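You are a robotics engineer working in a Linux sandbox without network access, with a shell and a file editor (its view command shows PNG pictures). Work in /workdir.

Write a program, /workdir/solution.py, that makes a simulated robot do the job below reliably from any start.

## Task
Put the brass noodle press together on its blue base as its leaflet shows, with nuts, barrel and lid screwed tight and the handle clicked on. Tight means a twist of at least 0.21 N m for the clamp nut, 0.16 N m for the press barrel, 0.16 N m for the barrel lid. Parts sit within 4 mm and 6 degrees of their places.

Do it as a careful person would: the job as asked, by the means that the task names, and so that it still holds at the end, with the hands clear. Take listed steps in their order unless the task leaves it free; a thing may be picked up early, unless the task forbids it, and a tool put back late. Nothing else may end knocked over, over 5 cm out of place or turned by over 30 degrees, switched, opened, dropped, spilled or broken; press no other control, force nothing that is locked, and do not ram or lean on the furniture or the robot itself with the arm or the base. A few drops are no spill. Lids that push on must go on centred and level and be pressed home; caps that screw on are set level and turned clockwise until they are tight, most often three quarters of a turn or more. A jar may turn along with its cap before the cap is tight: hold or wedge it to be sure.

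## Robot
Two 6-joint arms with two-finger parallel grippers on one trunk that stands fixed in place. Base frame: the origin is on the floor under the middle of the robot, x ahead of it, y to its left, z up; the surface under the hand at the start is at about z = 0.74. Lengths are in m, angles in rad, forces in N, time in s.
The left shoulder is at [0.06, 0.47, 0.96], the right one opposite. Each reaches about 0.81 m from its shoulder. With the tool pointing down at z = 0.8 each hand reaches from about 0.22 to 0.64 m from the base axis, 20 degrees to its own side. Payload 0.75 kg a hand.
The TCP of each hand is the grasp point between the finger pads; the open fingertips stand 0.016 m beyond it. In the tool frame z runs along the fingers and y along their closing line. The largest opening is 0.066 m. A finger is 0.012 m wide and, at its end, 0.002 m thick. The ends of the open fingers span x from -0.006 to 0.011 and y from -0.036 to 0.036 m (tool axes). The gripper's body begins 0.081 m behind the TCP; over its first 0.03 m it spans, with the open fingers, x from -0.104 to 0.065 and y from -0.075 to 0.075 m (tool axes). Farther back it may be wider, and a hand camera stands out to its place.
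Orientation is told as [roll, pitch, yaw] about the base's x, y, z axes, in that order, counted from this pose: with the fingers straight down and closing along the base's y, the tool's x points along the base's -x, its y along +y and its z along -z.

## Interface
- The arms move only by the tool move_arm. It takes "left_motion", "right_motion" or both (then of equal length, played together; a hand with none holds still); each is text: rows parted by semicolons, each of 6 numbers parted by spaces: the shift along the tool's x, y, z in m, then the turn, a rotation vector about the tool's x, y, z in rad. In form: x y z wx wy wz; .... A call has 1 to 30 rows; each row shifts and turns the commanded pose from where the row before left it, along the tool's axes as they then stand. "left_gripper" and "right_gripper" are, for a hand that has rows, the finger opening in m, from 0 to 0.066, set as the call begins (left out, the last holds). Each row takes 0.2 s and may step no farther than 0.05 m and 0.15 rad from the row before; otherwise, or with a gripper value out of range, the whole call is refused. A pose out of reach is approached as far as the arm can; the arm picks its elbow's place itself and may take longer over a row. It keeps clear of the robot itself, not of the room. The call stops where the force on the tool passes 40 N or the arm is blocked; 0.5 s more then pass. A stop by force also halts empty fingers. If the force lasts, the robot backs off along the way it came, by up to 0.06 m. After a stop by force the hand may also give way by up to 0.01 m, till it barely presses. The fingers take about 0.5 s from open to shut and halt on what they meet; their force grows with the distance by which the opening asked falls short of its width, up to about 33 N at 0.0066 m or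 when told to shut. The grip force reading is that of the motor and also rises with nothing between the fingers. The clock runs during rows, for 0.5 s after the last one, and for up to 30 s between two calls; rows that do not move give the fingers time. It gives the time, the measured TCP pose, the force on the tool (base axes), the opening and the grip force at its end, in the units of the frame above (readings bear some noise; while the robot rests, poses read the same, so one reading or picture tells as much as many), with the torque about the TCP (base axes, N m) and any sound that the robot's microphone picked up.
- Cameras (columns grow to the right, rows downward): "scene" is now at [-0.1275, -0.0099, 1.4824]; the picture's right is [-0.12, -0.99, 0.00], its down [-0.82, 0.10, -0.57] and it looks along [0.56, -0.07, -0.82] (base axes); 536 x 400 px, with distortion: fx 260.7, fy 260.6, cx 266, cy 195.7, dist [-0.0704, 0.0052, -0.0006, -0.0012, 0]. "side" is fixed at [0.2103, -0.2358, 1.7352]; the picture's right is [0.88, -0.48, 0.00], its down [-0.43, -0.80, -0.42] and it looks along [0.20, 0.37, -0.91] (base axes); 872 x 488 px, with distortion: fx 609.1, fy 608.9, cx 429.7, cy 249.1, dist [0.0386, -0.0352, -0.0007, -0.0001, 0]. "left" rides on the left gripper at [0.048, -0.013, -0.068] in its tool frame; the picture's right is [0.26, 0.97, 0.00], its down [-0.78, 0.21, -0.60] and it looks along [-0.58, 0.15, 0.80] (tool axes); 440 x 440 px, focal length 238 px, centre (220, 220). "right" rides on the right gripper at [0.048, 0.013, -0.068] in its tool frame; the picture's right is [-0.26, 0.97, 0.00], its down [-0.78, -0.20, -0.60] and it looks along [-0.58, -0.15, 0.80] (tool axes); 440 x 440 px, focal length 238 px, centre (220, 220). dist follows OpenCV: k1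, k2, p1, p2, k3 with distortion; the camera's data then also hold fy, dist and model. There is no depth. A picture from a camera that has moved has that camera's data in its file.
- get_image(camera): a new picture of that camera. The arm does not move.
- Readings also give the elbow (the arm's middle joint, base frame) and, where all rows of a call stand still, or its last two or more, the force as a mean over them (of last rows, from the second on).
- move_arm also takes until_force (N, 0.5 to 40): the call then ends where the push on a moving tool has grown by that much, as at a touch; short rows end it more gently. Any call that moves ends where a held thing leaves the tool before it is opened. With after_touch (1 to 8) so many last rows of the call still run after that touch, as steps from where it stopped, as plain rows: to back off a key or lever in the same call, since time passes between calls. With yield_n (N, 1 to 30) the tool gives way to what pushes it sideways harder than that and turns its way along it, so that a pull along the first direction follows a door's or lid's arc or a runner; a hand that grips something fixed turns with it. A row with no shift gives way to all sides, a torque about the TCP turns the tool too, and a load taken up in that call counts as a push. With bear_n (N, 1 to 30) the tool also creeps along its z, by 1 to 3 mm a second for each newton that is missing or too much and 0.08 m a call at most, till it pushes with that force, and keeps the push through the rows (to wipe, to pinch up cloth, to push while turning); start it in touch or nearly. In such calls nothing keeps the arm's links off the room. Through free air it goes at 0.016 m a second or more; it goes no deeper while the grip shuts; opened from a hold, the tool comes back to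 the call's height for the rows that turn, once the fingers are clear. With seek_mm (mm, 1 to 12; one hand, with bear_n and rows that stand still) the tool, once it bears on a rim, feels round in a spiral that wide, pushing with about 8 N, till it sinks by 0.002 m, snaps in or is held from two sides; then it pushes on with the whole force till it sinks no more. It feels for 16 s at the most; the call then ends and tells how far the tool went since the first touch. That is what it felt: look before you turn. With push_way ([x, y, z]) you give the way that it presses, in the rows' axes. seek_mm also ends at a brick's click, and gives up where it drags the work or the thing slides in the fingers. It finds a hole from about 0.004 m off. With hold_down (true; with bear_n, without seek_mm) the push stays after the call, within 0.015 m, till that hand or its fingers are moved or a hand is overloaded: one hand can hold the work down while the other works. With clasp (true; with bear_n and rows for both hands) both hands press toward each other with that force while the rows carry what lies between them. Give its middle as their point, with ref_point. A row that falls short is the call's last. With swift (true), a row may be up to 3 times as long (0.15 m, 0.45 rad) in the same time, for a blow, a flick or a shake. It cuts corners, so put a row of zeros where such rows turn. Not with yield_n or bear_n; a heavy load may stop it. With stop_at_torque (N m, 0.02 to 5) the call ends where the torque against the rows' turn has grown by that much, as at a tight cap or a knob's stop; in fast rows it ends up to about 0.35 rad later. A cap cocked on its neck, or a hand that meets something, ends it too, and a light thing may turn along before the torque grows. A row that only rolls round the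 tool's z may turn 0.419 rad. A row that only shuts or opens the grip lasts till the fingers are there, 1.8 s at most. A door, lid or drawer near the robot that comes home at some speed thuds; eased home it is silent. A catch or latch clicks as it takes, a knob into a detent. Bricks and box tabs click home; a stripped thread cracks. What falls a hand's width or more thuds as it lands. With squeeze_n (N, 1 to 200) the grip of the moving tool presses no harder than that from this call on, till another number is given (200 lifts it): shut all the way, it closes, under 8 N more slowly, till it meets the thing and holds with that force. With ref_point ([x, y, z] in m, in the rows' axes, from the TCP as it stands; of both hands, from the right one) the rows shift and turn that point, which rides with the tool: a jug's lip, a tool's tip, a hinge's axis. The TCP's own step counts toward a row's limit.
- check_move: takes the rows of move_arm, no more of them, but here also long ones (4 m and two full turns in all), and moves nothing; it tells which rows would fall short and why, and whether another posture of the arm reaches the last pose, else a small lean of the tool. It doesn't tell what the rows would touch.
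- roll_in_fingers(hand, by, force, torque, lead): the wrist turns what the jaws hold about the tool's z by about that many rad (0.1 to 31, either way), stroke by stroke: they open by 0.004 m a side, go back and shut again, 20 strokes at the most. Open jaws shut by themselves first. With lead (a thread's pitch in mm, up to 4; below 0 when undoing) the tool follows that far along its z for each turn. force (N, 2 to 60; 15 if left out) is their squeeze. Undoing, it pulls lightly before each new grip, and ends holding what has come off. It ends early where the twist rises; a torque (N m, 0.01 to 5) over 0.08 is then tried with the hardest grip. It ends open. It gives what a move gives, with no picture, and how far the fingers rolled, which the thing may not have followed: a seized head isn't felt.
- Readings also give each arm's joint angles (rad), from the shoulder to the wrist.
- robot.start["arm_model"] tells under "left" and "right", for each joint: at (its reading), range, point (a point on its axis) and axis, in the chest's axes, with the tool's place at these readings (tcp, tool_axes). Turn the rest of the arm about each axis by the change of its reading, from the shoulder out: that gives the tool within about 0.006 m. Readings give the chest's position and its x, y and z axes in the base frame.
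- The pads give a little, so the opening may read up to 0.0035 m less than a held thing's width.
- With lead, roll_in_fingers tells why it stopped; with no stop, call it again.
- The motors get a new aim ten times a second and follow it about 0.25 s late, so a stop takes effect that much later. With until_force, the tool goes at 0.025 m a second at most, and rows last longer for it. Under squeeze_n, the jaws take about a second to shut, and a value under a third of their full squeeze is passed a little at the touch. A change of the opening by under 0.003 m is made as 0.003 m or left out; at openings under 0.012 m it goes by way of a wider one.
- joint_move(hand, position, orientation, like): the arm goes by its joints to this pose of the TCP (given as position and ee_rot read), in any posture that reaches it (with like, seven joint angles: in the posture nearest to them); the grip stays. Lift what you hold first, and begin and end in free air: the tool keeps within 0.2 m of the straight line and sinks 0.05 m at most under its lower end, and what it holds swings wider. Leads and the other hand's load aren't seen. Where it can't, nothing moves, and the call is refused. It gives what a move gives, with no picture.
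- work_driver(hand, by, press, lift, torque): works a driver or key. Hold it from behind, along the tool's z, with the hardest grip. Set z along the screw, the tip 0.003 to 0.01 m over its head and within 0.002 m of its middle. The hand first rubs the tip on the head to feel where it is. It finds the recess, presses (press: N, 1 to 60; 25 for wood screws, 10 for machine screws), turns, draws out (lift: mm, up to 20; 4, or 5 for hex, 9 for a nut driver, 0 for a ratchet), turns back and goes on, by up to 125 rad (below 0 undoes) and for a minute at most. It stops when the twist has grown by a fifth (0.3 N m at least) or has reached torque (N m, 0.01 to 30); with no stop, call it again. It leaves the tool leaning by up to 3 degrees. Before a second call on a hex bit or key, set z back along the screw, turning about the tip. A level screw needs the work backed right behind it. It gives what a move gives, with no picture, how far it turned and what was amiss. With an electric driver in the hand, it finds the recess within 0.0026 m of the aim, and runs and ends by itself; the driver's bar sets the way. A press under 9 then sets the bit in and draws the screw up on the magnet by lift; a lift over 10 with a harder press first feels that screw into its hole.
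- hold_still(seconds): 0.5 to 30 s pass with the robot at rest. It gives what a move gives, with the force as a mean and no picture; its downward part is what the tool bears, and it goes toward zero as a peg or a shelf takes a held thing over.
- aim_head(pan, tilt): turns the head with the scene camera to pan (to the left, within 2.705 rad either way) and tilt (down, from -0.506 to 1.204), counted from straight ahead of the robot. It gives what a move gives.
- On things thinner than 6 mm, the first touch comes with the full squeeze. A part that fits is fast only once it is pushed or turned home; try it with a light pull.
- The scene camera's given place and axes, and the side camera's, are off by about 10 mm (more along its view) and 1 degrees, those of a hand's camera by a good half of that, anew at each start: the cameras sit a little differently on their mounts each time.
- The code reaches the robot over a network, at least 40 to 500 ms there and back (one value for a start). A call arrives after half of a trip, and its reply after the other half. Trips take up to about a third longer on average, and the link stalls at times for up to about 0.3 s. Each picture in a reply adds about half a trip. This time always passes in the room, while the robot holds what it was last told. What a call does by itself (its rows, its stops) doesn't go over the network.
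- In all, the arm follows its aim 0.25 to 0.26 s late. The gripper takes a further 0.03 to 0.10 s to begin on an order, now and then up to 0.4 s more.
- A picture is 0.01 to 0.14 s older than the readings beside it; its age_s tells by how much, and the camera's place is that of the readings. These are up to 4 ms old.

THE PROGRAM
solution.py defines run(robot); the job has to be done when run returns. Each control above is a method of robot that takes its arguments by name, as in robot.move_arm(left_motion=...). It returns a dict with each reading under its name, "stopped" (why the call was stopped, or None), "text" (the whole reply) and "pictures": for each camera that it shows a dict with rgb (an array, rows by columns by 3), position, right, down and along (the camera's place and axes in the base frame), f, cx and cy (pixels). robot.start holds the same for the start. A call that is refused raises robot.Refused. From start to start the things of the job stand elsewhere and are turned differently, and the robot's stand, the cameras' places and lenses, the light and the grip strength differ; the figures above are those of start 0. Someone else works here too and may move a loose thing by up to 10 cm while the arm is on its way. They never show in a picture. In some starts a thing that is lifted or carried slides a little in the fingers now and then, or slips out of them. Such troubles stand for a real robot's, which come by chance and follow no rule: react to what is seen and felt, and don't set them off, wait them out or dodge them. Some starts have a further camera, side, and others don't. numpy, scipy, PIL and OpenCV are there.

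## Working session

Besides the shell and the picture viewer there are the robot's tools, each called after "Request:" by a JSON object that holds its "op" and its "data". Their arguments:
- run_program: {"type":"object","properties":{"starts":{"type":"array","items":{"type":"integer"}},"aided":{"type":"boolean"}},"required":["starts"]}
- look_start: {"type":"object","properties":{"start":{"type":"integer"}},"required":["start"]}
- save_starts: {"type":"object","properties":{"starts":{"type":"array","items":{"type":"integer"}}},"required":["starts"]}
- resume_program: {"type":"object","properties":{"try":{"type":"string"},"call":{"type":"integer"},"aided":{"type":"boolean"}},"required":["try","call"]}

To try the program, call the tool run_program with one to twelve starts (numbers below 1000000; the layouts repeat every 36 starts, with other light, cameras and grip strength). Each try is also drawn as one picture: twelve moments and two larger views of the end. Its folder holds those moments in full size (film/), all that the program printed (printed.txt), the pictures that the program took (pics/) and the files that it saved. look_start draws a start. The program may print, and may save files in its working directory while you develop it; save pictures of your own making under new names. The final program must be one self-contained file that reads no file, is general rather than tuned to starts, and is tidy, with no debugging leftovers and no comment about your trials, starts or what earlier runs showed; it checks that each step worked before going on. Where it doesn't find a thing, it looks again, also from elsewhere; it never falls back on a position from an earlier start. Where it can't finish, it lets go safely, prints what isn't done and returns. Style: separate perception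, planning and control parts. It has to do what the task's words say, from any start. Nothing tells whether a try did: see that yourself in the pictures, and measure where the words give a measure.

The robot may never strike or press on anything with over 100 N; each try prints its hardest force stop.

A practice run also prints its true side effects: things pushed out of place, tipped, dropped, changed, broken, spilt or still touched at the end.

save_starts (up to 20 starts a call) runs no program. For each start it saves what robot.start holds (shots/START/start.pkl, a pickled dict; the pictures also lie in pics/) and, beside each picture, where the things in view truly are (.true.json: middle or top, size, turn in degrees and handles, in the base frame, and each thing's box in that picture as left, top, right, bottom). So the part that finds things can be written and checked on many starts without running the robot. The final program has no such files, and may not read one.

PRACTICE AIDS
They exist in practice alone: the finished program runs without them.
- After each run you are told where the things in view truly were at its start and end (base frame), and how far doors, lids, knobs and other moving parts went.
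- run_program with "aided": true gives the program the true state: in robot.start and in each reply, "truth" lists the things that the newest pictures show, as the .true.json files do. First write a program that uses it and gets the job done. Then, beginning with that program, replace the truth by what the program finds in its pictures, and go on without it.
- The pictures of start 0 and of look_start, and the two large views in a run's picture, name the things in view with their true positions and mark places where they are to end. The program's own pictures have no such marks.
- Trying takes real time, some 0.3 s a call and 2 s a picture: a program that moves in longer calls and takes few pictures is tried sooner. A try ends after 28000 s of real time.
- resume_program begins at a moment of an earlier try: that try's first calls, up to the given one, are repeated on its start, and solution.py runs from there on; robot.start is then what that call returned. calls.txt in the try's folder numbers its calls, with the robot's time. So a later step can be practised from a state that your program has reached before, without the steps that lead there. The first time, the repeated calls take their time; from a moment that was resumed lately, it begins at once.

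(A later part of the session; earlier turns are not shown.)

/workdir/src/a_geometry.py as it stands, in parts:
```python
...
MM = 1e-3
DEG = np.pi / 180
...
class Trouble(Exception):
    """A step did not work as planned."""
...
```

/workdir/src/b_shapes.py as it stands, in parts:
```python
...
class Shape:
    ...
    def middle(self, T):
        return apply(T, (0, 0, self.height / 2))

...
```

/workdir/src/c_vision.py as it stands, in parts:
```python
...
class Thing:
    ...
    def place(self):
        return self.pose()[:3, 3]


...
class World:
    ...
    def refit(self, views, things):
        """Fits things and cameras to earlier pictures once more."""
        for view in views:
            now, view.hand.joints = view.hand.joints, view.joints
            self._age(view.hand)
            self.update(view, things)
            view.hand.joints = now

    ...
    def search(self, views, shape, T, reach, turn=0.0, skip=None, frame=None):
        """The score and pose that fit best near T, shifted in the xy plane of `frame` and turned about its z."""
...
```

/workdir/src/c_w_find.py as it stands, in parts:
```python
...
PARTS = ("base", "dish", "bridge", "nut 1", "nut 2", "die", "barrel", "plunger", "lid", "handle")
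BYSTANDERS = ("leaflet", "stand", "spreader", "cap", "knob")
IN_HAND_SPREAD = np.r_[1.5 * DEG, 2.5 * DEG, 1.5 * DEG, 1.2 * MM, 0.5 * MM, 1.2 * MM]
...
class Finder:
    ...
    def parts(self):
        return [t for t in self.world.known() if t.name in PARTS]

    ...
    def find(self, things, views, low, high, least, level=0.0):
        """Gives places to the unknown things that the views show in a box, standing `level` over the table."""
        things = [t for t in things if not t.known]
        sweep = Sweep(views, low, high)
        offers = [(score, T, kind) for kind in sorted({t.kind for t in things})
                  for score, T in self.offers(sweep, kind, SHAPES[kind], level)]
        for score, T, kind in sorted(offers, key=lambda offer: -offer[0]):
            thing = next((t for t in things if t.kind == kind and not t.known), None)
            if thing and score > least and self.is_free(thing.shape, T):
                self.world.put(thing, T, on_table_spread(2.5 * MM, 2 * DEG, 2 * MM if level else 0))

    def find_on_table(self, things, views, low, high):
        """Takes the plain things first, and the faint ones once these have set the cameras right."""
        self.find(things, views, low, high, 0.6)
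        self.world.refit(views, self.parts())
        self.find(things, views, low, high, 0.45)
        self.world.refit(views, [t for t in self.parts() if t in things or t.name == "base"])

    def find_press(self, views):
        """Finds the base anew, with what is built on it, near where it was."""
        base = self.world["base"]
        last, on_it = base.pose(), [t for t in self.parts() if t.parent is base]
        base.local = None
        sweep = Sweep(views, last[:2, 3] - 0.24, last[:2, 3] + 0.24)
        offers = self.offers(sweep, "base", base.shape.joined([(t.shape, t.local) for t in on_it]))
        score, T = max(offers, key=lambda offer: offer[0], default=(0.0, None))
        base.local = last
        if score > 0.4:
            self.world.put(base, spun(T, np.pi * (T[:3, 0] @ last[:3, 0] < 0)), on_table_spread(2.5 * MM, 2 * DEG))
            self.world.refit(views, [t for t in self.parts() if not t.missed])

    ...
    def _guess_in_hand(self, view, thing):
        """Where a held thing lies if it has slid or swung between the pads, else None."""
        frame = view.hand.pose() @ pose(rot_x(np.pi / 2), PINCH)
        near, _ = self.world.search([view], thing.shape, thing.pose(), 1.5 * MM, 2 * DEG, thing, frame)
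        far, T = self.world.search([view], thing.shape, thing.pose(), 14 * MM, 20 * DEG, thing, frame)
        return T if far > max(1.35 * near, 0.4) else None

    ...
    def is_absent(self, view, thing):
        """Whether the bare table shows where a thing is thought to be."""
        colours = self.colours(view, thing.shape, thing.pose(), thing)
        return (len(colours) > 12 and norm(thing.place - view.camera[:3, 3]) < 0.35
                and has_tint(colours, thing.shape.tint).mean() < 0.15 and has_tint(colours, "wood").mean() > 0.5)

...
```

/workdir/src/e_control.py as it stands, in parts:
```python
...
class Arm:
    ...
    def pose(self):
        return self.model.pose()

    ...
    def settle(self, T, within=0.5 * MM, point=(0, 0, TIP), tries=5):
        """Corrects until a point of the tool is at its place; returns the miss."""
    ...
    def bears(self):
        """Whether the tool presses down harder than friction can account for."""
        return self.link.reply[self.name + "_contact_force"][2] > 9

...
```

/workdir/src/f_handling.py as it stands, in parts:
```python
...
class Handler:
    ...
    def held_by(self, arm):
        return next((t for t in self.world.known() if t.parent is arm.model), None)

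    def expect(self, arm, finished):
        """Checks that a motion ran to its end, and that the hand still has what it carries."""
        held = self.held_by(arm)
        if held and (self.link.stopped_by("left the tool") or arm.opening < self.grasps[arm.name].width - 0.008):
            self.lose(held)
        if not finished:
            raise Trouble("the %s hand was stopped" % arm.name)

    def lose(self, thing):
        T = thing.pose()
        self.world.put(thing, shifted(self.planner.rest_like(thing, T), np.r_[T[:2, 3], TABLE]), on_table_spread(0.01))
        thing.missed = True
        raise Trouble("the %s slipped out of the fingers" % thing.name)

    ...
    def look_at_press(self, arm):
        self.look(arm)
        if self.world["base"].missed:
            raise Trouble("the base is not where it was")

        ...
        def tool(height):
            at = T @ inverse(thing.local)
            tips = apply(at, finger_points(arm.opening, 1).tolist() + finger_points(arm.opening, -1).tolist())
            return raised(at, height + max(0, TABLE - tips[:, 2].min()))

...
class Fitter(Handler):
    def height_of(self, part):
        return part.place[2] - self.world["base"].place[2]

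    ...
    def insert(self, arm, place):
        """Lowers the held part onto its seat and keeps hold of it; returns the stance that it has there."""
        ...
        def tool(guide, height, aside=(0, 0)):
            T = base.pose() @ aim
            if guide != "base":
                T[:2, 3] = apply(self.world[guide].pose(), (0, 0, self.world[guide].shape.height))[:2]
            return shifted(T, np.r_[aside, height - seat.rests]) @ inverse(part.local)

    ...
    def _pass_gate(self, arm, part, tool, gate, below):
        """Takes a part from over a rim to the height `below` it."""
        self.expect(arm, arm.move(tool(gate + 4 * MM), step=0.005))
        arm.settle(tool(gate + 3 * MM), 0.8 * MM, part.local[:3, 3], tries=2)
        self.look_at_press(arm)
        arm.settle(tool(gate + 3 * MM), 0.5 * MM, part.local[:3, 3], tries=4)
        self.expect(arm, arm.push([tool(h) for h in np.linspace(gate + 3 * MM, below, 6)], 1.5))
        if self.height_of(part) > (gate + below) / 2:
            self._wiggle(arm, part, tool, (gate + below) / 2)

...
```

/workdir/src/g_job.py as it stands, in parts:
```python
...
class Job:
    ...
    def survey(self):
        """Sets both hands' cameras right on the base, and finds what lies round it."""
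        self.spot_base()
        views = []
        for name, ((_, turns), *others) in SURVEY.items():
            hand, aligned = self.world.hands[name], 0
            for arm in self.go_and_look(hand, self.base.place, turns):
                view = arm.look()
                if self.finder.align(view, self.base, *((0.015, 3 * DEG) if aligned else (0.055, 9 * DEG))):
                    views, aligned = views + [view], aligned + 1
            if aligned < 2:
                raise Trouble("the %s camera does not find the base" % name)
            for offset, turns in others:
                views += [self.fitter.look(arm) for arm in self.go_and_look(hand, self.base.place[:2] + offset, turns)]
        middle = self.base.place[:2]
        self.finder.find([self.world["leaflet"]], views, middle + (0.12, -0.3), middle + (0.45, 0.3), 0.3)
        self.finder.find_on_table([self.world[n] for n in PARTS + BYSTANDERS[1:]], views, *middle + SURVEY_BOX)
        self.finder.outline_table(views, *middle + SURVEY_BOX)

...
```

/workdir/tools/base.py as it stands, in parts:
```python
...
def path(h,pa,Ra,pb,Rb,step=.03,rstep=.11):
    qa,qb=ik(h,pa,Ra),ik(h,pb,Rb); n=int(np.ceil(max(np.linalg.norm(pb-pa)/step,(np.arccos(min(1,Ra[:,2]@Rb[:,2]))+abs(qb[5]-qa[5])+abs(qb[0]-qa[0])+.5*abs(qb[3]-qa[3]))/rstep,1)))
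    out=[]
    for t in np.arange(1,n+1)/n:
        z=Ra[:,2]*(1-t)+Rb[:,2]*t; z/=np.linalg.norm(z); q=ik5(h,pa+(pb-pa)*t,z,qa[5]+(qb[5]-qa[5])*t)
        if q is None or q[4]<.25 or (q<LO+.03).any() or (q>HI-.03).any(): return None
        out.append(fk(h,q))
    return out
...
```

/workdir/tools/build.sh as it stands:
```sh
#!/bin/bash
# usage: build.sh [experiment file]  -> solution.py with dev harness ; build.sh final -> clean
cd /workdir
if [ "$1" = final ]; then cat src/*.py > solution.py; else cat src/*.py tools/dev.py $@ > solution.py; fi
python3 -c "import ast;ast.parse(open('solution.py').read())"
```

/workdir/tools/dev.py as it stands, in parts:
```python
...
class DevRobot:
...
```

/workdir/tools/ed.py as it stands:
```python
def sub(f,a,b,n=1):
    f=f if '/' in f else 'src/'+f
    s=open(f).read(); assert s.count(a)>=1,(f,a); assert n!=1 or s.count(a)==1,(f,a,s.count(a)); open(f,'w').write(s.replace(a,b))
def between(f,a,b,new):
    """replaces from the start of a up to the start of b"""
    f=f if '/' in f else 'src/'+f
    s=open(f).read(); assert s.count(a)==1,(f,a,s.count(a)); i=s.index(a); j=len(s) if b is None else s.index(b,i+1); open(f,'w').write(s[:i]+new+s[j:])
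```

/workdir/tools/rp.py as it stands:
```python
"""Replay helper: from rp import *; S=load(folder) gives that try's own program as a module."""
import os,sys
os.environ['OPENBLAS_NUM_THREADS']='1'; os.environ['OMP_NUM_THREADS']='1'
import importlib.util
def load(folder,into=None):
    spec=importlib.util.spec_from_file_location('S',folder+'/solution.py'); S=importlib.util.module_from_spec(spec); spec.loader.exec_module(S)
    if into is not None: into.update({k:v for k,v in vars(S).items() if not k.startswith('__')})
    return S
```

View /workdir/v/m.png

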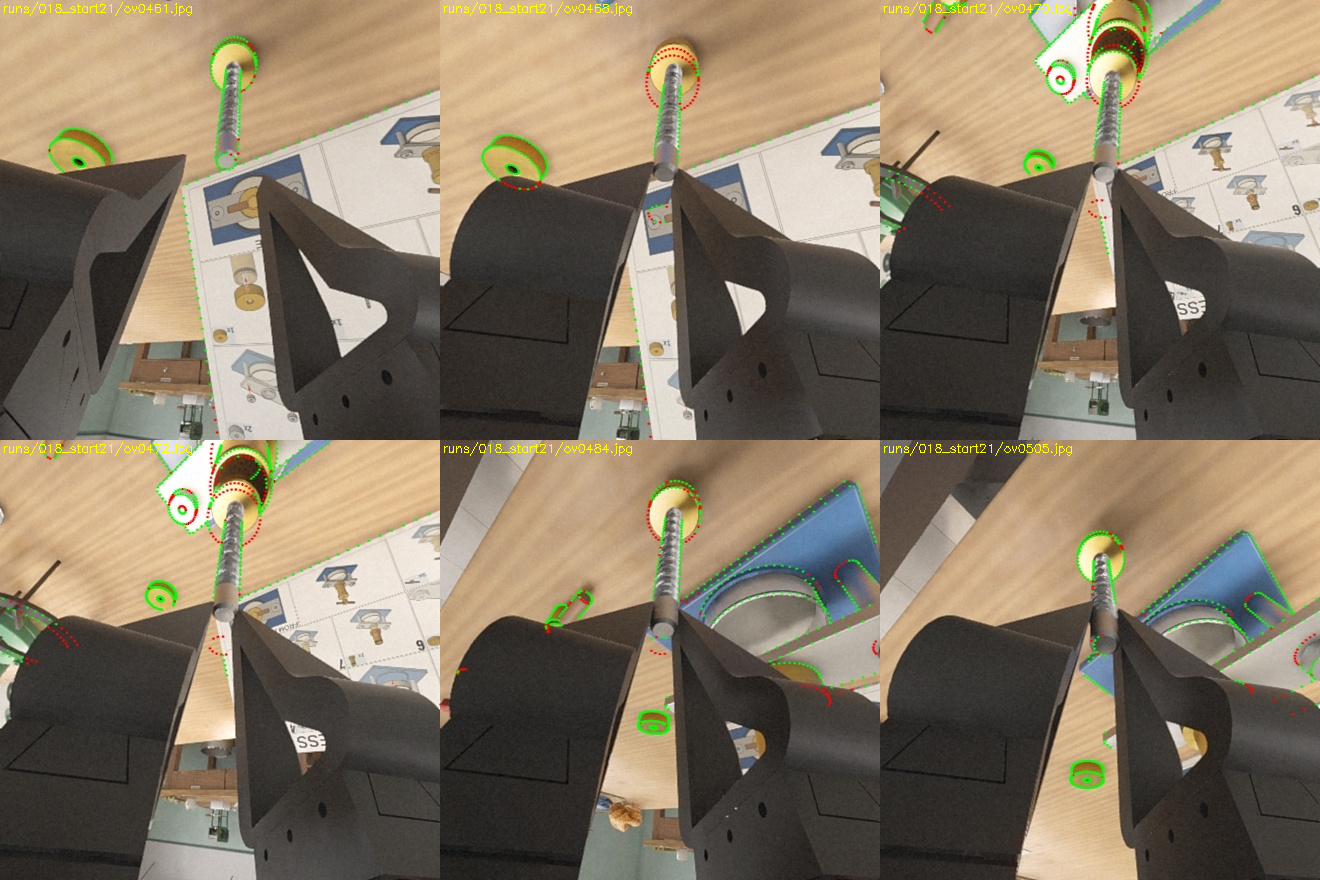

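```bash
cd /workdir && cat > v/t1.py <<'E'
import sys; sys.path.insert(0,'tools')
from rp import *
folder=sys.argv[1]
load(folder,globals())
r=DevRobot(None,folder); job=Job(r)
F=job.finder; off=F.offers
def offers(sweep,kind,shape,level=0.):
    o=sorted(off(sweep,kind,shape,level),key=lambda o:-o[0])
    print(kind,[(round(s,2),shape.middle(T)[:2].round(3).tolist()) for s,T in o[:4]])
    return o
F.offers=offers
job.survey()
E
python v/t1.py runs/018_start2; cat tools/ed.py
```

```text
leaflet [(0.69, [0.754, 0.044]), (0.45, [0.756, 0.032]), (np.float64(0.36), [0.773, -0.061]), (0.33, [0.763, -0.01])]
barrel [(0.64, [0.537, -0.111]), (0.36, [0.526, -0.118]), (0.26, [0.391, 0.005]), (np.float64(0.11), [0.495, 0.286])]
bridge [(0.73, [0.34, 0.299]), (0.35, [0.316, 0.369]), (np.float64(0.29), [0.356, 0.255])]
cap [(0.57, [0.388, -0.107]), (0.42, [0.51, -0.23]), (0.39, [0.606, -0.223]), (np.float64(0.02), [0.34, 0.299])]
die [(0.62, [0.611, -0.221]), (0.4, [0.381, -0.001]), (0.39, [0.513, -0.233]), (np.float64(0.11), [0.338, 0.299])]
dish [(0.84, [0.494, 0.311]), (np.float64(0.19), [0.3, 0.351]), (np.float64(0.08), [0.468, -0.415])]
handle [(0.53, [0.386, -0.107])]
knob [(np.float64(0.0), [0.338, 0.089]), (np.float64(0.0), [0.388, -0.107]), (np.float64(0.0), [0.284, -0.077]), (np.float64(0.0), [0.34, 0.299])]
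lid [(0.75, [0.39, 0.005]), (0.25, [0.56, -0.101]), (np.float64(0.25), [0.601, -0.215]), (np.float64(0.08), [0.343, 0.291])]
nut [(0.75, [0.282, -0.077]), (0.68, [0.336, 0.091]), (np.float64(0.09), [0.512, -0.233]), (np.float64(0.07), [0.287, 0.395])]
plunger [(0.62, [0.512, -0.233]), (0.22, [0.38, -0.001]), (0.2, [0.614, -0.221]), (np.float64(0.05), [0.343, 0.301])]
spreader [(0.61, [0.316, -0.315]), (np.float64(0.36), [0.343, 0.295]), (0.3, [0.364, 0.235]), (0.23, [0.319, 0.365])]
stand [(0.69, [0.476, -0.383]), (np.float64(0.2), [0.488, -0.365])]
cap [(0.6, [0.388, -0.107])]
handle [(0.56, [0.386, -0.107]), (np.float64(0.02), [0.66, -0.036])]
knob [(np.float64(0.0), [0.388, -0.107]), (np.float64(0.0), [0.34, 0.297])]
def sub(f,a,b,n=1):
    f=f if '/' in f else 'src/'+f
    s=open(f).read(); assert s.count(a)>=1,(f,a); assert n!=1 or s.count(a)==1,(f,a,s.count(a)); open(f,'w').write(s.replace(a,b))
def between(f,a,b,new):
    """replaces from the start of a up to the start of b"""
    f=f if '/' in f else 'src/'+f
    s=open(f).read(); assert s.count(a)==1,(f,a,s.count(a)); i=s.index(a); j=len(s) if b is None else s.index(b,i+1); open(f,'w').write(s[:i]+new+s[j:])
```

```bash
cd /workdir && cat > v/e.py <<'E'
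import sys; sys.path.insert(0,'tools')
from ed import *
f='c_w_find.py'
sub(f,"for score, T, kind in sorted(offers, key=lambda offer: -offer[0]):","for score, T, kind in sorted(offers, key=lambda offer: 0.12 * (offer[2] in BYSTANDERS) - offer[0]):")
between(f,"    def find_on_table","    def find_press",'''    def find_on_table(self, things, views, low, high):
        """Takes the plain things first, and the faint ones once these have set the cameras right."""
        alike = [t for t in map(self.world.things.get, LOOK_ALIKES)
                 if not t.known or np.all((t.place[:2] > low) & (t.place[:2] < high))]
        for least in (0.6, 0.45):
            for thing in alike:
                thing.local = None
            self.find(things + alike, views, low, high, least)
            self.world.refit(views, [t for t in self.parts() if not t.missed])

''')
sub(f,'BYSTANDERS = ("leaflet", "stand", "spreader", "cap", "knob")','LOOK_ALIKES = ("spreader", "cap", "knob")\nBYSTANDERS = ("leaflet", "stand") + LOOK_ALIKES')
sub(f,"far, T = self.world.search([view], thing.shape, thing.pose(), 14 * MM, 20 * DEG, thing, frame)",
 "far, T = self.world.search([view], thing.shape, thing.pose(), 0.013 + 0.12 * thing.shape.height, 20 * DEG, thing, frame)")
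sub('g_job.py','for n in PARTS + BYSTANDERS[1:]]','for n in PARTS + ("stand",)]')
f='f_handling.py'
sub(f,'''        arm.settle(tool(gate + 3 * MM), 0.8 * MM, part.local[:3, 3], tries=2)
        self.look_at_press(arm)
''','''        arm.settle(tool(gate + 3 * MM), 0.8 * MM, part.local[:3, 3], tries=2)
        self.look_at_press(arm)
        if arm.bears() and self.height_of(part) > gate + 8 * MM:
            raise Trouble("the %s meets something over its seat" % part.name)
''')
sub(f,'''        held = self.held_by(arm)
        if held and self.finder.is_absent(view, held):
            self.lose(held)
        return view
''','''        held = self.held_by(arm)
        if held and self.finder.is_absent(view, held):
            self.lose(held)
        return view
''')
E
python v/e.py; tools/build.sh exp/full.py; python -c "import solution"
```

```text
(no output)
```

Request:
{"op": "run_program", "data": {"starts": [2,126,116,108,118,122,143,109]}}

```text
start 2: the program ran to its end; ended at 1514 s after 753 calls; force stops 0; side effects: none; picture: runs/019_start2/film.png
truly, at the start (base frame, m): press base middle [0.534, 0.121, 0.794], turned -91.0 degrees; enamel dish middle [0.493, 0.315, 0.755], turned 120.0 degrees; press bridge middle [0.34, 0.301, 0.748], turned -70.0 degrees; pierced die middle [0.618, -0.214, 0.748], turned -164.0 degrees; plunger middle [0.52, -0.228, 0.803], turned -81.0 degrees; clamp nut middle [0.338, 0.092, 0.747], turned -75.0 degrees; clamp nut middle [0.288, -0.076, 0.747], turned 86.0 degrees; press barrel middle [0.542, -0.106, 0.767], turned -141.0 degrees; barrel lid middle [0.394, 0.006, 0.749], turned -33.0 degrees; cross handle middle [0.391, -0.104, 0.754], turned 21.0 degrees; stove tank middle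 [0.46, -0.625, 0.798], turned -90.0 degrees; wick knob middle [0.325, -0.475, 0.749], turned 90.0 degrees; pot stand middle [0.485, -0.38, 0.811], turned -90.0 degrees; filler cap middle [0.325, -0.4, 0.748], turned 90.0 degrees; press leaflet middle [0.756, 0.053, 0.873], turned -80.0 degrees; flame spreader middle [0.325, -0.315, 0.754], turned -90.0 degrees
truly, at the end (base frame, m): press base middle [0.531, 0.123, 0.794], turned -89.0 degrees; enamel dish middle [0.531, 0.122, 0.772], turned 79.0 degrees; press bridge middle [0.53, 0.124, 0.833], turned 91.0 degrees; pierced die middle [0.529, 0.124, 0.843], turned 166.0 degrees; plunger middle [0.53, 0.123, 0.914], turned -54.0 degrees; clamp nut middle [0.53, 0.201, 0.842], turned 96.0 degrees; clamp nut middle [0.531, 0.045, 0.842], turned 161.0 degrees; press barrel middle [0.53, 0.124, 0.884], turned 72.0 degrees; barrel lid middle [0.53, 0.124, 0.93], turned 68.0 degrees; cross handle middle [0.53, 0.123, 0.979], turned 92.0 degrees; pot stand middle [0.485, -0.38, 0.811], turned -90.0 degrees; filler cap middle [0.325, -0.4, 0.748], turned 90.0 degrees; wick knob middle [0.325, -0.475, 0.749], turned 90.0 degrees; flame spreader middle [0.325, -0.315, 0.754], turned -90.0 degrees
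Once more, since the hand was stopped in turning the nut 2.
Once more, since the handle is not where it was.
The press is put together.

start 126: the program ran to its end; ended at 874 s after 386 calls; force stops 0; side effects: none; picture: runs/019_start126/film.png
truly, at the start (base frame, m): press base middle [0.591, -0.086, 0.794], turned 7.0 degrees; enamel dish middle [0.627, 0.149, 0.755], turned -163.0 degrees; press bridge middle [0.424, 0.123, 0.748], turned -78.0 degrees; pierced die middle [0.427, -0.146, 0.748], turned 169.0 degrees; plunger middle [0.562, -0.201, 0.803], turned 76.0 degrees; clamp nut middle [0.521, 0.032, 0.747], turned 78.0 degrees; clamp nut middle [0.426, -0.08, 0.747], turned 82.0 degrees; press barrel middle [0.675, -0.219, 0.767], turned -173.0 degrees; barrel lid middle [0.466, -0.227, 0.749], turned 76.0 degrees; cross handle middle [0.472, -0.32, 0.754], turned 25.0 degrees; flame spreader middle [0.425, -0.415, 0.754], turned -90.0 degrees
truly, at the end (base frame, m): press base middle [0.588, -0.09, 0.794], turned 9.0 degrees; enamel dish middle [0.588, -0.09, 0.772], turned -70.0 degrees; press bridge middle [0.588, -0.091, 0.833], turned -172.0 degrees; pierced die middle [0.385, -0.193, 0.748], turned 160.0 degrees; plunger middle [0.562, -0.201, 0.803], turned 76.0 degrees; clamp nut middle [0.511, -0.102, 0.85], turned 71.0 degrees; clamp nut middle [0.382, -0.188, 0.763], turned 106.0 degrees; press barrel middle [0.675, -0.219, 0.767], turned -173.0 degrees; barrel lid middle [0.466, -0.227, 0.749], turned 76.0 degrees; cross handle middle [0.472, -0.32, 0.754], turned 25.0 degrees; pot stand middle [0.585, -0.48, 0.811], turned -90.0 degrees; flame spreader middle [0.425, -0.415, 0.754], turned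 -90.0 degrees; filler cap middle [0.425, -0.5, 0.748], turned 90.0 degrees
Once more, since the dish is not where it was.
Once more, since the dish is not where it was.
Once more, since the nut 1 sits askew.
Once more, since the base is not where it was.
Once more, since the nut 1 does not go onto its seat.
Once more, since the nut 1 is not where it was.
Once more, since the nut 1 is not where it was.
Once more, since the nut 1 is not where it was.
Once more, since the nut 1 is not where it was.
Once more, since the nut 1 is not where it was.
Once more, since the nut 1 is not where it was.
Given up, since no hand can bring the nut 1 to its seat. Not done: nut 1, nut 2, die, barrel, plunger, lid, handle.

start 116: the program ran to its end; ended at 1579 s after 636 calls; force stops 0; side effects: none; picture: runs/019_start116/film.png
truly, at the start (base frame, m): press base middle [0.497, -0.054, 0.794], turned -84.0 degrees; enamel dish middle [0.564, 0.249, 0.755], turned 99.0 degrees; press bridge middle [0.399, 0.185, 0.748], turned -137.0 degrees; pierced die middle [0.596, -0.289, 0.748], turned 160.0 degrees; plunger middle [0.649, -0.166, 0.803], turned -75.0 degrees; clamp nut middle [0.509, -0.212, 0.747], turned 126.0 degrees; clamp nut middle [0.354, 0.03, 0.747], turned -124.0 degrees; press barrel middle [0.627, 0.036, 0.767], turned -76.0 degrees; barrel lid middle [0.401, -0.25, 0.749], turned -13.0 degrees; cross handle middle [0.333, -0.11, 0.754], turned -111.0 degrees; flame spreader middle [0.375, -0.415, 0.754], turned -90.0 degrees; pot stand middle [0.535, -0.48, 0.811], turned -90.0 degrees; filler cap middle [0.375, -0.5, 0.748], turned 90.0 degrees; wick knob middle [0.375, -0.575, 0.749], turned 90.0 degrees
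truly, at the end (base frame, m): press base middle [0.497, -0.054, 0.794], turned -84.0 degrees; enamel dish middle [0.497, -0.055, 0.772], turned 0.0 degrees; press bridge middle [0.498, -0.055, 0.833], turned -84.0 degrees; pierced die middle [0.498, -0.056, 0.843], turned -134.0 degrees; plunger middle [0.649, -0.166, 0.803], turned -75.0 degrees; clamp nut middle [0.489, 0.023, 0.842], turned 90.0 degrees; clamp nut middle [0.505, -0.132, 0.842], turned -85.0 degrees; press barrel middle [0.662, 0.042, 0.767], turned 5.0 degrees; barrel lid middle [0.401, -0.25, 0.749], turned -13.0 degrees; cross handle middle [0.333, -0.11, 0.754], turned -111.0 degrees; pot stand middle [0.535, -0.48, 0.811], turned -90.0 degrees; flame spreader middle [0.375, -0.415, 0.754], turned -90.0 degrees; filler cap middle [0.375, -0.5, 0.748], turned 90.0 degrees; wick knob middle [0.375, -0.575, 0.749], turned 90.0 degrees
Once more, since the fingers came down on something at the barrel.
Once more, since the barrel is not where it was.
Once more, since the barrel is not to be found.
Once more, since the barrel is not to be found.
Once more, since the barrel is not to be found.
Once more, since the barrel is not to be found.
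Once more, since the barrel is not to be found.
Once more, since the barrel is not to be found.
Once more, since the barrel is not to be found.
Given up, since the barrel is not to be found. Not done: barrel, plunger, lid, handle.

start 108: the program ran to its end; ended at 1673 s after 833 calls; force stops 0; side effects: none; picture: runs/019_start108/film.png
truly, at the start (base frame, m): press base middle [0.51, 0.075, 0.794], turned -90.0 degrees; enamel dish middle [0.544, 0.275, 0.755], turned 25.0 degrees; press bridge middle [0.399, 0.283, 0.748], turned 94.0 degrees; pierced die middle [0.548, -0.072, 0.748], turned -66.0 degrees; plunger middle [0.614, 0.157, 0.803], turned -152.0 degrees; clamp nut middle [0.373, 0.12, 0.747], turned -152.0 degrees; clamp nut middle [0.325, 0.189, 0.747], turned -168.0 degrees; press barrel middle [0.627, -0.152, 0.767], turned 6.0 degrees; barrel lid middle [0.471, -0.214, 0.749], turned 130.0 degrees; cross handle middle [0.421, -0.103, 0.754], turned -141.0 degrees; flame spreader middle [0.375, -0.315, 0.754], turned -90.0 degrees
truly, at the end (base frame, m): press base middle [0.509, 0.074, 0.794], turned -90.0 degrees; enamel dish middle [0.509, 0.075, 0.772], turned 39.0 degrees; press bridge middle [0.509, 0.074, 0.833], turned -91.0 degrees; pierced die middle [0.509, 0.074, 0.843], turned -106.0 degrees; plunger middle [0.509, 0.074, 0.914], turned 128.0 degrees; clamp nut middle [0.508, -0.004, 0.842], turned -160.0 degrees; clamp nut middle [0.51, 0.152, 0.842], turned 2.0 degrees; press barrel middle [0.509, 0.074, 0.884], turned -165.0 degrees; barrel lid middle [0.509, 0.074, 0.93], turned 165.0 degrees; cross handle middle [0.509, 0.074, 0.979], turned 88.0 degrees; pot stand middle [0.535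, -0.38, 0.811], turned -90.0 degrees; filler cap middle [0.375, -0.4, 0.748], turned 90.0 degrees; wick knob middle [0.375, -0.475, 0.749], turned 90.0 degrees; flame spreader middle [0.375, -0.315, 0.754], turned -90.0 degrees
Once more, since the dish does not go onto its seat.
Once more, since the plunger does not go onto its seat.
Once more, since the base is not where it was.
The press is put together.

start 118: the program ran to its end; ended at 2342 s after 1159 calls; force stops 0; side effects: none; picture: runs/019_start118/film.png
truly, at the start (base frame, m): press base middle [0.548, -0.023, 0.794], turned 102.0 degrees; enamel dish middle [0.515, 0.206, 0.755], turned -160.0 degrees; press bridge middle [0.373, 0.17, 0.748], turned -87.0 degrees; pierced die middle [0.393, -0.004, 0.748], turned -100.0 degrees; plunger middle [0.517, -0.323, 0.803], turned 170.0 degrees; clamp nut middle [0.454, -0.303, 0.747], turned 115.0 degrees; clamp nut middle [0.324, 0.025, 0.747], turned -133.0 degrees; press barrel middle [0.624, -0.257, 0.767], turned 70.0 degrees; barrel lid middle [0.424, -0.232, 0.749], turned 161.0 degrees; cross handle middle [0.394, -0.104, 0.754], turned -3.0 degrees; flame spreader middle [0.375, -0.415, 0.754], turned -90.0 degrees; pot stand middle [0.535, -0.48, 0.811], turned -90.0 degrees; filler cap middle [0.375, -0.5, 0.748], turned 90.0 degrees; press leaflet middle [0.753, 0.037, 0.873], turned -93.0 degrees; wick knob middle [0.375, -0.575, 0.749], turned 90.0 degrees
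truly, at the end (base frame, m): press base middle [0.557, -0.018, 0.794], turned 96.0 degrees; enamel dish middle [0.557, -0.017, 0.772], turned 106.0 degrees; press bridge middle [0.557, -0.018, 0.833], turned -85.0 degrees; pierced die middle [0.557, -0.018, 0.843], turned -136.0 degrees; plunger middle [0.428, -0.022, 0.803], turned 22.0 degrees; clamp nut middle [0.566, -0.095, 0.842], turned -154.0 degrees; clamp nut middle [0.549, 0.06, 0.842], turned -163.0 degrees; press barrel middle [0.557, -0.018, 0.884], turned -23.0 degrees; barrel lid middle [0.424, -0.232, 0.749], turned 161.0 degrees; cross handle middle [0.394, -0.104, 0.754], turned -3.0 degrees; pot stand middle [0.535, -0.48, 0.811], turned -90.0 degrees; flame spreader middle [0.375, -0.415, 0.754], turned -90.0 degrees; filler cap middle [0.375, -0.5, 0.748], turned 90.0 degrees; wick knob middle [0.375, -0.575, 0.749], turned 90.0 degrees
Once more, since the die slipped out of the fingers.
Once more, since the barrel slipped out of the fingers.
Once more, since the fingers came down on something at the barrel.
Once more, since the barrel is not where it was.
Once more, since the base is not where it was.
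Once more, since the plunger does not go onto its seat.
Once more, since the plunger does not go onto its seat.
Once more, since the plunger lies badly in the hand.
Once more, since the plunger does not go onto its seat.
Once more, since the plunger does not go onto its seat.
Once more, since the plunger does not go onto its seat.
Once more, since the plunger does not go onto its seat.
Once more, since the plunger lies badly in the hand.
Once more, since the plunger lies badly in the hand.
Given up, since the plunger lies badly in the hand. Not done: plunger, lid, handle.

start 122: the program ran to its end; ended at 447 s after 183 calls; force stops 0; side effects: none; picture: runs/019_start122/film.png
truly, at the start (base frame, m): press base middle [0.505, 0.091, 0.794], turned -84.0 degrees; enamel dish middle [0.491, 0.301, 0.755], turned -175.0 degrees; press bridge middle [0.349, 0.226, 0.748], turned 77.0 degrees; pierced die middle [0.353, 0.008, 0.748], turned -49.0 degrees; plunger middle [0.415, -0.057, 0.803], turned 98.0 degrees; clamp nut middle [0.443, -0.144, 0.747], turned -121.0 degrees; clamp nut middle [0.368, 0.072, 0.747], turned 114.0 degrees; press barrel middle [0.557, -0.091, 0.767], turned 128.0 degrees; barrel lid middle [0.582, -0.2, 0.749], turned -175.0 degrees; cross handle middle [0.315, -0.171, 0.754], turned 104.0 degrees; flame spreader middle [0.325, -0.315, 0.754], turned -90.0 degrees; pot stand middle [0.485, -0.38, 0.811], turned -90.0 degrees; filler cap middle [0.325, -0.4, 0.748], turned 90.0 degrees; wick knob middle [0.325, -0.475, 0.749], turned 90.0 degrees
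truly, at the end (base frame, m): press base middle [0.505, 0.091, 0.794], turned -84.0 degrees; enamel dish middle [0.503, 0.091, 0.772], turned 152.0 degrees; press bridge middle [0.505, 0.092, 0.833], turned -83.0 degrees; pierced die middle [0.353, 0.008, 0.748], turned -49.0 degrees; plunger middle [0.415, -0.057, 0.803], turned 98.0 degrees; clamp nut middle [0.544, -0.085, 0.756], turned -168.0 degrees; clamp nut middle [0.368, 0.072, 0.747], turned 114.0 degrees; press barrel middle [0.551, -0.095, 0.766], turned -163.0 degrees; barrel lid middle [0.582, -0.2, 0.749], turned -175.0 degrees; cross handle middle [0.315, -0.171, 0.754], turned 104.0 degrees; pot stand middle [0.485, -0.38, 0.811], turned -90.0 degrees; filler cap middle [0.325, -0.4, 0.748], turned 90.0 degrees; wick knob middle [0.325, -0.475, 0.749], turned 90.0 degrees; flame spreader middle [0.325, -0.315, 0.754], turned -90.0 degrees
Once more, since the nut 1 is not where it was.
Once more, since the nut 1 is not where it was.
Once more, since the fingers came down on something at the nut 1.
Once more, since the nut 1 is not to be found.
Once more, since the nut 1 is not where it was.
Once more, since the nut 1 is not where it was.
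Once more, since the nut 1 is not where it was.
Once more, since the nut 1 is not where it was.
Once more, since the fingers came down on something at the nut 1.
Given up, since the nut 1 lies badly in the hand. Not done: nut 1, nut 2, die, barrel, plunger, lid, handle.

start 143: the program ran to its end; ended at 584 s after 277 calls; force stops 0; side effects: none; picture: runs/019_start143/film.png
truly, at the start (base frame, m): press base middle [0.583, 0.03, 0.794], turned -83.0 degrees; enamel dish middle [0.555, 0.243, 0.755], turned -159.0 degrees; press bridge middle [0.399, 0.063, 0.748], turned 47.0 degrees; pierced die middle [0.403, -0.148, 0.748], turned 44.0 degrees; plunger middle [0.471, -0.082, 0.803], turned 166.0 degrees; clamp nut middle [0.635, -0.146, 0.747], turned 140.0 degrees; clamp nut middle [0.45, 0.227, 0.747], turned -76.0 degrees; press barrel middle [0.64, -0.297, 0.767], turned 99.0 degrees; barrel lid middle [0.538, -0.161, 0.749], turned -151.0 degrees; cross handle middle [0.382, -0.261, 0.754], turned -1.0 degrees; flame spreader middle [0.375, -0.415, 0.754], turned -90.0 degrees; pot stand middle [0.535, -0.48, 0.811], turned -90.0 degrees
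truly, at the end (base frame, m): press base middle [0.582, 0.029, 0.794], turned -83.0 degrees; enamel dish middle [0.583, 0.028, 0.772], turned -150.0 degrees; press bridge middle [0.582, 0.029, 0.833], turned 97.0 degrees; pierced die middle [0.403, -0.148, 0.748], turned 44.0 degrees; plunger middle [0.471, -0.082, 0.803], turned 166.0 degrees; clamp nut middle [0.635, -0.146, 0.747], turned 140.0 degrees; clamp nut middle [0.591, -0.049, 0.85], turned -116.0 degrees; press barrel middle [0.64, -0.297, 0.767], turned 99.0 degrees; barrel lid middle [0.538, -0.161, 0.749], turned -151.0 degrees; cross handle middle [0.382, -0.261, 0.754], turned -1.0 degrees; pot stand middle [0.535, -0.48, 0.811], turned -90.0 degrees; flame spreader middle [0.375, -0.415, 0.754], turned -90.0 degrees; filler cap middle [0.375, -0.5, 0.748], turned 90.0 degrees; wick knob middle [0.375, -0.575, 0.749], turned 90.0 degrees
Once more, since the nut 1 sits askew.
Once more, since the base is not to be found.
Once more, since the base is not to be found.
Once more, since the base is not to be found.
Once more, since the base is not to be found.
Once more, since the base is not to be found.
Once more, since the base is not to be found.
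Once more, since the base is not to be found.
Once more, since the base is not to be found.
Given up, since the base is not to be found. Not done: nut 1, nut 2, die, barrel, plunger, lid, handle.

start 109: the program ran to its end; ended at 1451 s after 638 calls; force stops 0; side effects: none; picture: runs/019_start109/film.png
truly, at the start (base frame, m): press base middle [0.46, 0.075, 0.794], turned -90.0 degrees; enamel dish middle [0.481, 0.329, 0.755], turned 5.0 degrees; press bridge middle [0.336, 0.299, 0.748], turned 109.0 degrees; pierced die middle [0.393, -0.122, 0.748], turned -48.0 degrees; plunger middle [0.447, -0.194, 0.803], turned 178.0 degrees; clamp nut middle [0.491, -0.087, 0.747], turned -87.0 degrees; clamp nut middle [0.322, 0.159, 0.747], turned -31.0 degrees; press barrel middle [0.559, -0.184, 0.767], turned -82.0 degrees; barrel lid middle [0.575, 0.097, 0.749], turned -165.0 degrees; cross handle middle [0.269, -0.049, 0.754], turned 34.0 degrees; flame spreader middle [0.325, -0.315, 0.754], turned -90.0 degrees; press leaflet middle [0.746, 0.16, 0.873], turned -91.0 degrees; pot stand middle [0.485, -0.38, 0.811], turned -90.0 degrees
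truly, at the end (base frame, m): press base middle [0.461, 0.075, 0.794], turned -89.0 degrees; enamel dish middle [0.46, 0.075, 0.772], turned -24.0 degrees; press bridge middle [0.46, 0.075, 0.833], turned -89.0 degrees; pierced die middle [0.46, 0.076, 0.843], turned -68.0 degrees; plunger middle [0.46, 0.076, 0.914], turned -63.0 degrees; clamp nut middle [0.462, -0.003, 0.842], turned -72.0 degrees; clamp nut middle [0.46, 0.153, 0.842], turned 136.0 degrees; press barrel middle [0.46, 0.075, 0.884], turned 103.0 degrees; barrel lid middle [0.46, 0.075, 0.93], turned -64.0 degrees; cross handle middle [0.46, 0.076, 0.979], turned 90.0 degrees; pot stand middle [0.485, -0.38, 0.811], turned -90.0 degrees; filler cap middle [0.325, -0.4, 0.748], turned 90.0 degrees; wick knob middle [0.325, -0.475, 0.749], turned 90.0 degrees; flame spreader middle [0.325, -0.315, 0.754], turned -90.0 degrees
The press is put together.
```

```bash
cd /workdir; sed -n '10,150p' runs/019_start126/dev.txt | cut -c1-200
```

```text
      things base [ 0.586 -0.093  0.794]; dish [0.62  0.142 0.755]; bridge [0.418 0.116 0.749]; nut 1 [0.514 0.025 0.747]; nut 2 [ 0.42  -0.088  0.747]; die [ 0.421 -0.154  0.748]; barrel [ 0.67  -0.2
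33 t74 fit dish 
33 t74  find_missing 
33 t74  pick move(dish left c0.5 tilt15 ->[ 0.415 -0.07 ] up) 
33 t74   approach move(dish left c0.5 tilt15 ->[ 0.415 -0.07 ] up) 0.035 
37        look l 0.1deg 0.9mm ba:0.68 di:0.78 nu1:0.65 ba:0.52
45        look l 0.1deg 0.9mm ba:0.11 di*0.29 nu1:0.63
45 t129  put_down left 
47        look l 0.0deg 0.0mm di*0.52
49 t139   let_go left w4.0 F[-8 10 13] M0.08
53        look l 0.2deg 0.6mm ba:0.50 di:0.34(13.7mm 0.0deg) nu2!MISSED0.01 ha:0.47
      after put_down w22.0 F[ 3 -3 -5] M-0.03
53 t143  find_missing 
57        look r 0.2deg 0.6mm ba:0.70 di:0.36 br:0.81 nu1:0.71 di:0.56 ba:0.70 pl:0.65 li:0.79 ha:0.80
59        look r 0.2deg 0.4mm ba:0.67 di:0.33 br:0.73 di:0.55
61        look r 0.2deg 0.3mm ba:0.72 di:0.33 br:0.82 nu1:0.71 di:0.63 ba:0.71 pl:0.76 li:0.76
      things base [ 0.586 -0.093  0.794]; dish [ 0.421 -0.082  0.755]; bridge [0.418 0.116 0.749]; nut 1 [0.514 0.025 0.747]; nut 2 [0.514 0.025 0.747]; die [ 0.421 -0.154  0.748]; barrel [ 0.67  -0.2
61 t169  pick move(dish right c1.2 tilt23 ->seat) 
61 t169   approach move(dish right c1.2 tilt23 ->seat) 0.035 
63        look r 0.2deg 0.6mm di:0.41(9.2mm 0.0deg) di:0.57 ba:0.59 pl:0.60
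63     TROUBLE in approach the dish is not where it was 
63    TROUBLE in pick the dish is not where it was 
63   TROUBLE in fit the dish is not where it was 
63 t177 clear_hands 
64 t179 fit dish 
64 t179  find_missing 
64 t179  pick move(dish right c1.2 tilt23 ->seat) 
64 t179   approach move(dish right c1.2 tilt23 ->seat) 0.035 
66        look r 0.3deg 1.2mm ba:0.39 di:0.40(11.1mm 0.0deg) li:0.63 ha:0.51
66     TROUBLE in approach the dish is not where it was 
66    TROUBLE in pick the dish is not where it was 
66   TROUBLE in fit the dish is not where it was 
66 t184 clear_hands 
67 t186 fit dish 
67 t186  find_missing 
67 t186  pick move(dish right c1.2 tilt23 ->seat) 
67 t186   approach move(dish right c1.2 tilt23 ->seat) 0.035 
69        look r 0.1deg 0.1mm di:0.38(5.9mm 0.0deg) di:0.22 li:0.62
74        look r 0.0deg 0.0mm di*0.72 li:0.23 ha:0.06
74 t198  insert right 
77        look r 0.1deg 1.0mm ba:0.59 di*0.76 ba:0.71
77 t208   _pass_gate right dish 0.021 0.017 
81        look r 0.0deg 0.3mm ba:0.60 di*0.76 ba:0.67 pl:0.76
      after _pass_gate w2.3 F[1 0 1] M0.02 dish[-2.4 -0.2 14. ] lean[0.4 0.1]
      after insert w2.3 F[-9 -6  2] M-0.08
87 t219  let_go right w2.3 F[-9 -6  2] M-0.08
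89 t222  inspect right dish 
91        look r 0.1deg 0.3mm ba:0.68 di:0.82 ba:0.71
      after inspect w22.2 F[ 2  2 -5] M-0.01 dish[-0.2  0.6 16.8] lean[-0.4  0.7]
91 t223  find_missing 
91 t223 fit bridge 
91 t223  find_missing 
91 t223  pick move(bridge left c0.1 tilt7 ->[ 0.404 -0.006] up) 
91 t223   approach move(bridge left c0.1 tilt7 ->[ 0.404 -0.006] up) 0.035 
96        look l 0.1deg 1.3mm ba:0.66 di:0.70 br:0.61 nu1:0.70 nu2:0.71 di:0.58 ba:0.62 pl:0.63 li:0.76 ha:0.60
105        look l 0.1deg 0.1mm ba:0.61 di:0.74 br*0.66 nu1:0.67 nu2:0.69 di:0.58 ba:0.67 li:0.75 ha:0.57
105 t253  put_down left 
107        look l 0.2deg 1.2mm ba:0.61 di:0.68 br*0.66 nu1:0.60 nu2:0.60 di:0.54 ba:0.66 pl:0.60 li:0.73 ha:0.59
109 t262   let_go left w57.6 F[-6  7 10] M0.02
113        look l 0.1deg 0.8mm ba:0.62 di:0.77 br:0.31(4.0mm 1.5deg) nu1:0.69 nu2:0.69 di:0.58 ba:0.69 pl:0.63 li:0.69 ha:0.59
      after put_down w65.9 F[ 2 -3 -4] M0.03
113 t266  find_missing 
113 t266  pick move(bridge right c1.9 tilt30 ->seat) 
113 t266   approach move(bridge right c1.9 tilt30 ->seat) 0.035 
118        look r 0.7deg 2.9mm br:0.30 nu1:0.68 nu2:0.67
125        look r 0.0deg 0.2mm br*0.55(7.2mm 4.9deg) nu1:0.71 nu2:0.71
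125 t295  insert right 
127        look r 0.1deg 0.5mm br*0.55 ba:0.72
127 t302   _pass_gate right bridge 0.109 0.102 
129        look r 0.0deg 1.0mm br*0.56 ba:0.67
      after _pass_gate w57.6 F[3 2 1] M0.12 bridge[ -0.   -0.5 100. ] lean[ 0.1 -0.3]
      after insert w57.6 F[ 0 -1  5] M0.16
132 t310  let_go right w57.6 F[ 0 -1  5] M0.16
134 t312  inspect right bridge 
136        look r 0.1deg 0.4mm ba:0.75 di:0.63 br:0.63(1.5mm 0.6deg) ba:0.68
      after inspect w65.9 F[ 1  2 -5] M0.01 bridge[-1.4 -0.4 85.6] lean[-0.4  0.1]
136 t314  find_missing 
136 t314 fit nut 1 
136 t314  find_missing 
136 t314  pick move(nut 1 right c3.4 tilt38 ->seat) 
136 t314   approach move(nut 1 right c3.4 tilt38 ->seat) 0.035 
138        look r 0.1deg 0.5mm ba:0.65 di:0.69 nu1:0.69 nu2:0.70
147        look r 0.0deg 0.5mm ba:0.60 nu1*0.68 nu2!MISSED0.70
147 t329  insert right 
149        look r 0.3deg 1.3mm ba:0.53 di:0.63 br:0.68 nu1*0.62 nu2!MISSED0.70
149 t336   _pass_gate right nut 1 0.109 0.104 
153        look r 0.1deg 0.6mm ba:0.61 br:0.67 nu1*0.62 nu2!MISSED0.70
      after _pass_gate w27.0 F[-9 -3  5] M-0.11 nut 1[-77.7  -2.1 102.9] lean[-0.3  0.5]
      after insert w27.0 F[-14  -6   5] M-0.08
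159 t347  _turn right nut 1 2.793 
160 t354   let_go right w27.0 F[-10 -13   3] M0.16
      turned 170 
162 t356  inspect right nut 1 
164        look r 0.2deg 0.9mm ba:0.64 di:0.77 br:0.59 nu1:0.68(1.5mm 0.2deg) nu2!MISSED0.70 di:0.70 ba:0.69 pl:0.78 li:0.75 ha:0.61
164    TROUBLE in inspect the nut 1 sits askew w43.9 F[ 0  0 -4] M0.01 nut 1[-80.    3.2 103.6] lean[ 0.7 -1.3]
164   TROUBLE in fit the nut 1 sits askew 
164 t357 clear_hands 
167        look r 0.4deg 2.0mm ba:0.61 di:0.62 br:0.59 nu1:0.31 nu2!MISSED0.70 di:0.54 ba:0.72 pl:0.68 li:0.80 ha:0.53
169        look r 0.3deg 0.5mm ba:0.61 di:0.69 br:0.75 nu1:0.11 nu2!MISSED0.70 di:0.55 ba:0.68 pl:0.68 li:0.78
169 t366 fit nut 1 
169 t366  find_missing 
172        look l 0.2deg 1.6mm ba:0.73 di:0.63 br:0.73 nu1:0.71 ba:0.67 pl:0.66
174        look l 0.2deg 1.6mm ba:0.80 br:0.72 nu1:0.68 di:0.63 pl:0.72 li:0.72 ha:0.58
176        look l 0.1deg 0.3mm ba:0.71
      things base [ 0.585 -0.094  0.795]; dish [ 0.584 -0.093  0.773]; bridge [ 0.584 -0.094  0.834]; nut 1 [ 0.506 -0.099  0.852]; nut 2 [ 0.422 -0.087  0.748]; die [ 0.421 -0.154  0.748]; barrel [ 0
176 t388  pick move(nut 1 right c1.3 tilt15 ->seat) 
176 t388   approach move(nut 1 right c1.3 tilt15 ->seat) 0.035 
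180        look r 0.3deg 0.4mm ba:0.65 di:0.69 br:0.71 nu1:0.46(4.7mm 0.0deg) ba:0.70 pl:0.60
189        look r 0.1deg 0.3mm ba!MISSED0.20 di:0.08 br:0.24 nu1*0.24 ba:0.70 pl:0.58
189 t416  insert right 
191        look r 0.3deg 1.6mm ba!MISSED0.20 di:0.57 br:0.40 nu1*0.65(13.1mm 3.3deg) nu2:0.69
191    TROUBLE in insert the base is not where it was w26.8 F[-17 -14 -17] M-0.09 nut 1[-75.9  -2.8 108.5] lean[ 1.5 -1.4]
191   TROUBLE in fit the base is not where it was 
191 t420 clear_hands 
   !! [192] stopped in row 1 (right hand): the held thing left the tool; the commanded pose is now the measured one
192 t422  let_go right w0.0 F[2 2 0] M0.02
197        look r 0.2deg 1.4mm ba!MISSED0.66(2.1mm 0.2deg) di:0.50 br:0.49 nu1!MISSED0.65 nu2:0.78 di:0.55 ba:0.71 pl:0.69 li:0.77 ha:0.55
199        look r 0.3deg 1.0mm ba!MISSED0.61 di:0.67 br:0.59 nu1!MISSED0.65 nu2:0.70 di:0.55 ba:0.64 pl:0.66 li:0.81
199 t432 fit nut 1 
199 t432  find_missing 
201        look r 0.0deg 0.7mm ba!MISSED0.61 di:0.72 br:0.63 nu1!MISSED0.65 nu2:0.68 di:0.55 pl:0.71 li:0.78 ha:0.58
203        look r 0.0deg 0.7mm ba!MISSED0.61 di:0.72 br:0.65 nu1!MISSED0.65 nu2:0.69 di:0.58 ba:0.60 pl:0.65 li:0.83
205        look r 0.2deg 1.0mm ba!MISSED0.61 di:0.81 br:0.70 nu1!MISSED0.65 nu2:0.68 di:0.53 ba:0.72 pl:0.69 li:0.81 ha:0.58
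207        look r 0.1deg 0.3mm ba:0.66 di:0.63 br:0.65 nu2:0.80 di:0.56 ba:0.63 pl:0.71 li:0.79 ha:0.61
209        look r 0.1deg 1.0mm ba:0.62 di:0.85 br:0.69 nu2:0.75 di:0.55 ba:0.48 pl:0.70 li:0.79
211        look r 0.2deg 0.9mm ba:0.66 di:0.72 br:0.74 nu2:0.82 di:0.58 ba:0.73 pl:0.73 li:0.80 ha:0.57
      things base [ 0.583 -0.098  0.795]; dish [ 0.582 -0.097  0.773]; bridge [ 0.582 -0.098  0.834]; nut 1 [ 0.422 -0.087  0.748]; nut 2 [ 0.422 -0.087  0.748]; die [ 0.421 -0.154  0.748]; barrel [ 0
211 t457  pick move(nut 1 right c0.7 tilt0 ->seat) 
211 t457   approach move(nut 1 right c0.7 tilt0 ->seat) 0.035 
213        look r 0.1deg 0.2mm ba:0.65 di:0.70 br:0.76 nu1:0.68 nu2:0.68 di!MISSED0.58 li:0.73
221        look r 0.1deg 0.4mm ba:0.70 di:0.66 br:0.54 nu1*0.57 nu2:0.07 di!MISSED0.58 pl:0.42 li:0.73
221 t474  insert right 
224        look r 0.2deg 1.7mm ba:0.80 br:0.64 nu1*0.61 pl:0.64 li:0.78
224 t482   _pass_gate right nut 1 0.109 0.104 
228        look r 0.1deg 1.0mm ba:0.81 di:0.77 br:0.57 nu1*0.61 di:0.82(16.9mm 0.0deg) pl:0.67 li:0.77
232 t492    _wiggle right nut 1 0.1065 w26.8 F[-7 -5 18] M-0.08 nut 1[-77.8   0.5 116.5] lean[-0.5 -0.3]
240      TROUBLE in _wiggle the nut 1 does not go onto its seat w27.0 F[-12  -9  16] M0.06 nut 1[-75.2   1.7 114.4] lean[-0.2 -0.1]
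240     TROUBLE in _pass_gate the nut 1 does not go onto its seat w27.0 F[-12  -9  16] M0.06 nut 1[-75.2   1.7 114.4] lean[-0.2 -0.1]
240    TROUBLE in insert the nut 1 does not go onto its seat w27.0 F[-12  -9  16] M0.06 nut 1[-75.2   1.7 114.4] lean[-0.2 -0.1]
240   TROUBLE in fit the nut 1 does not go onto its seat 
240 t508 clear_hands 
```

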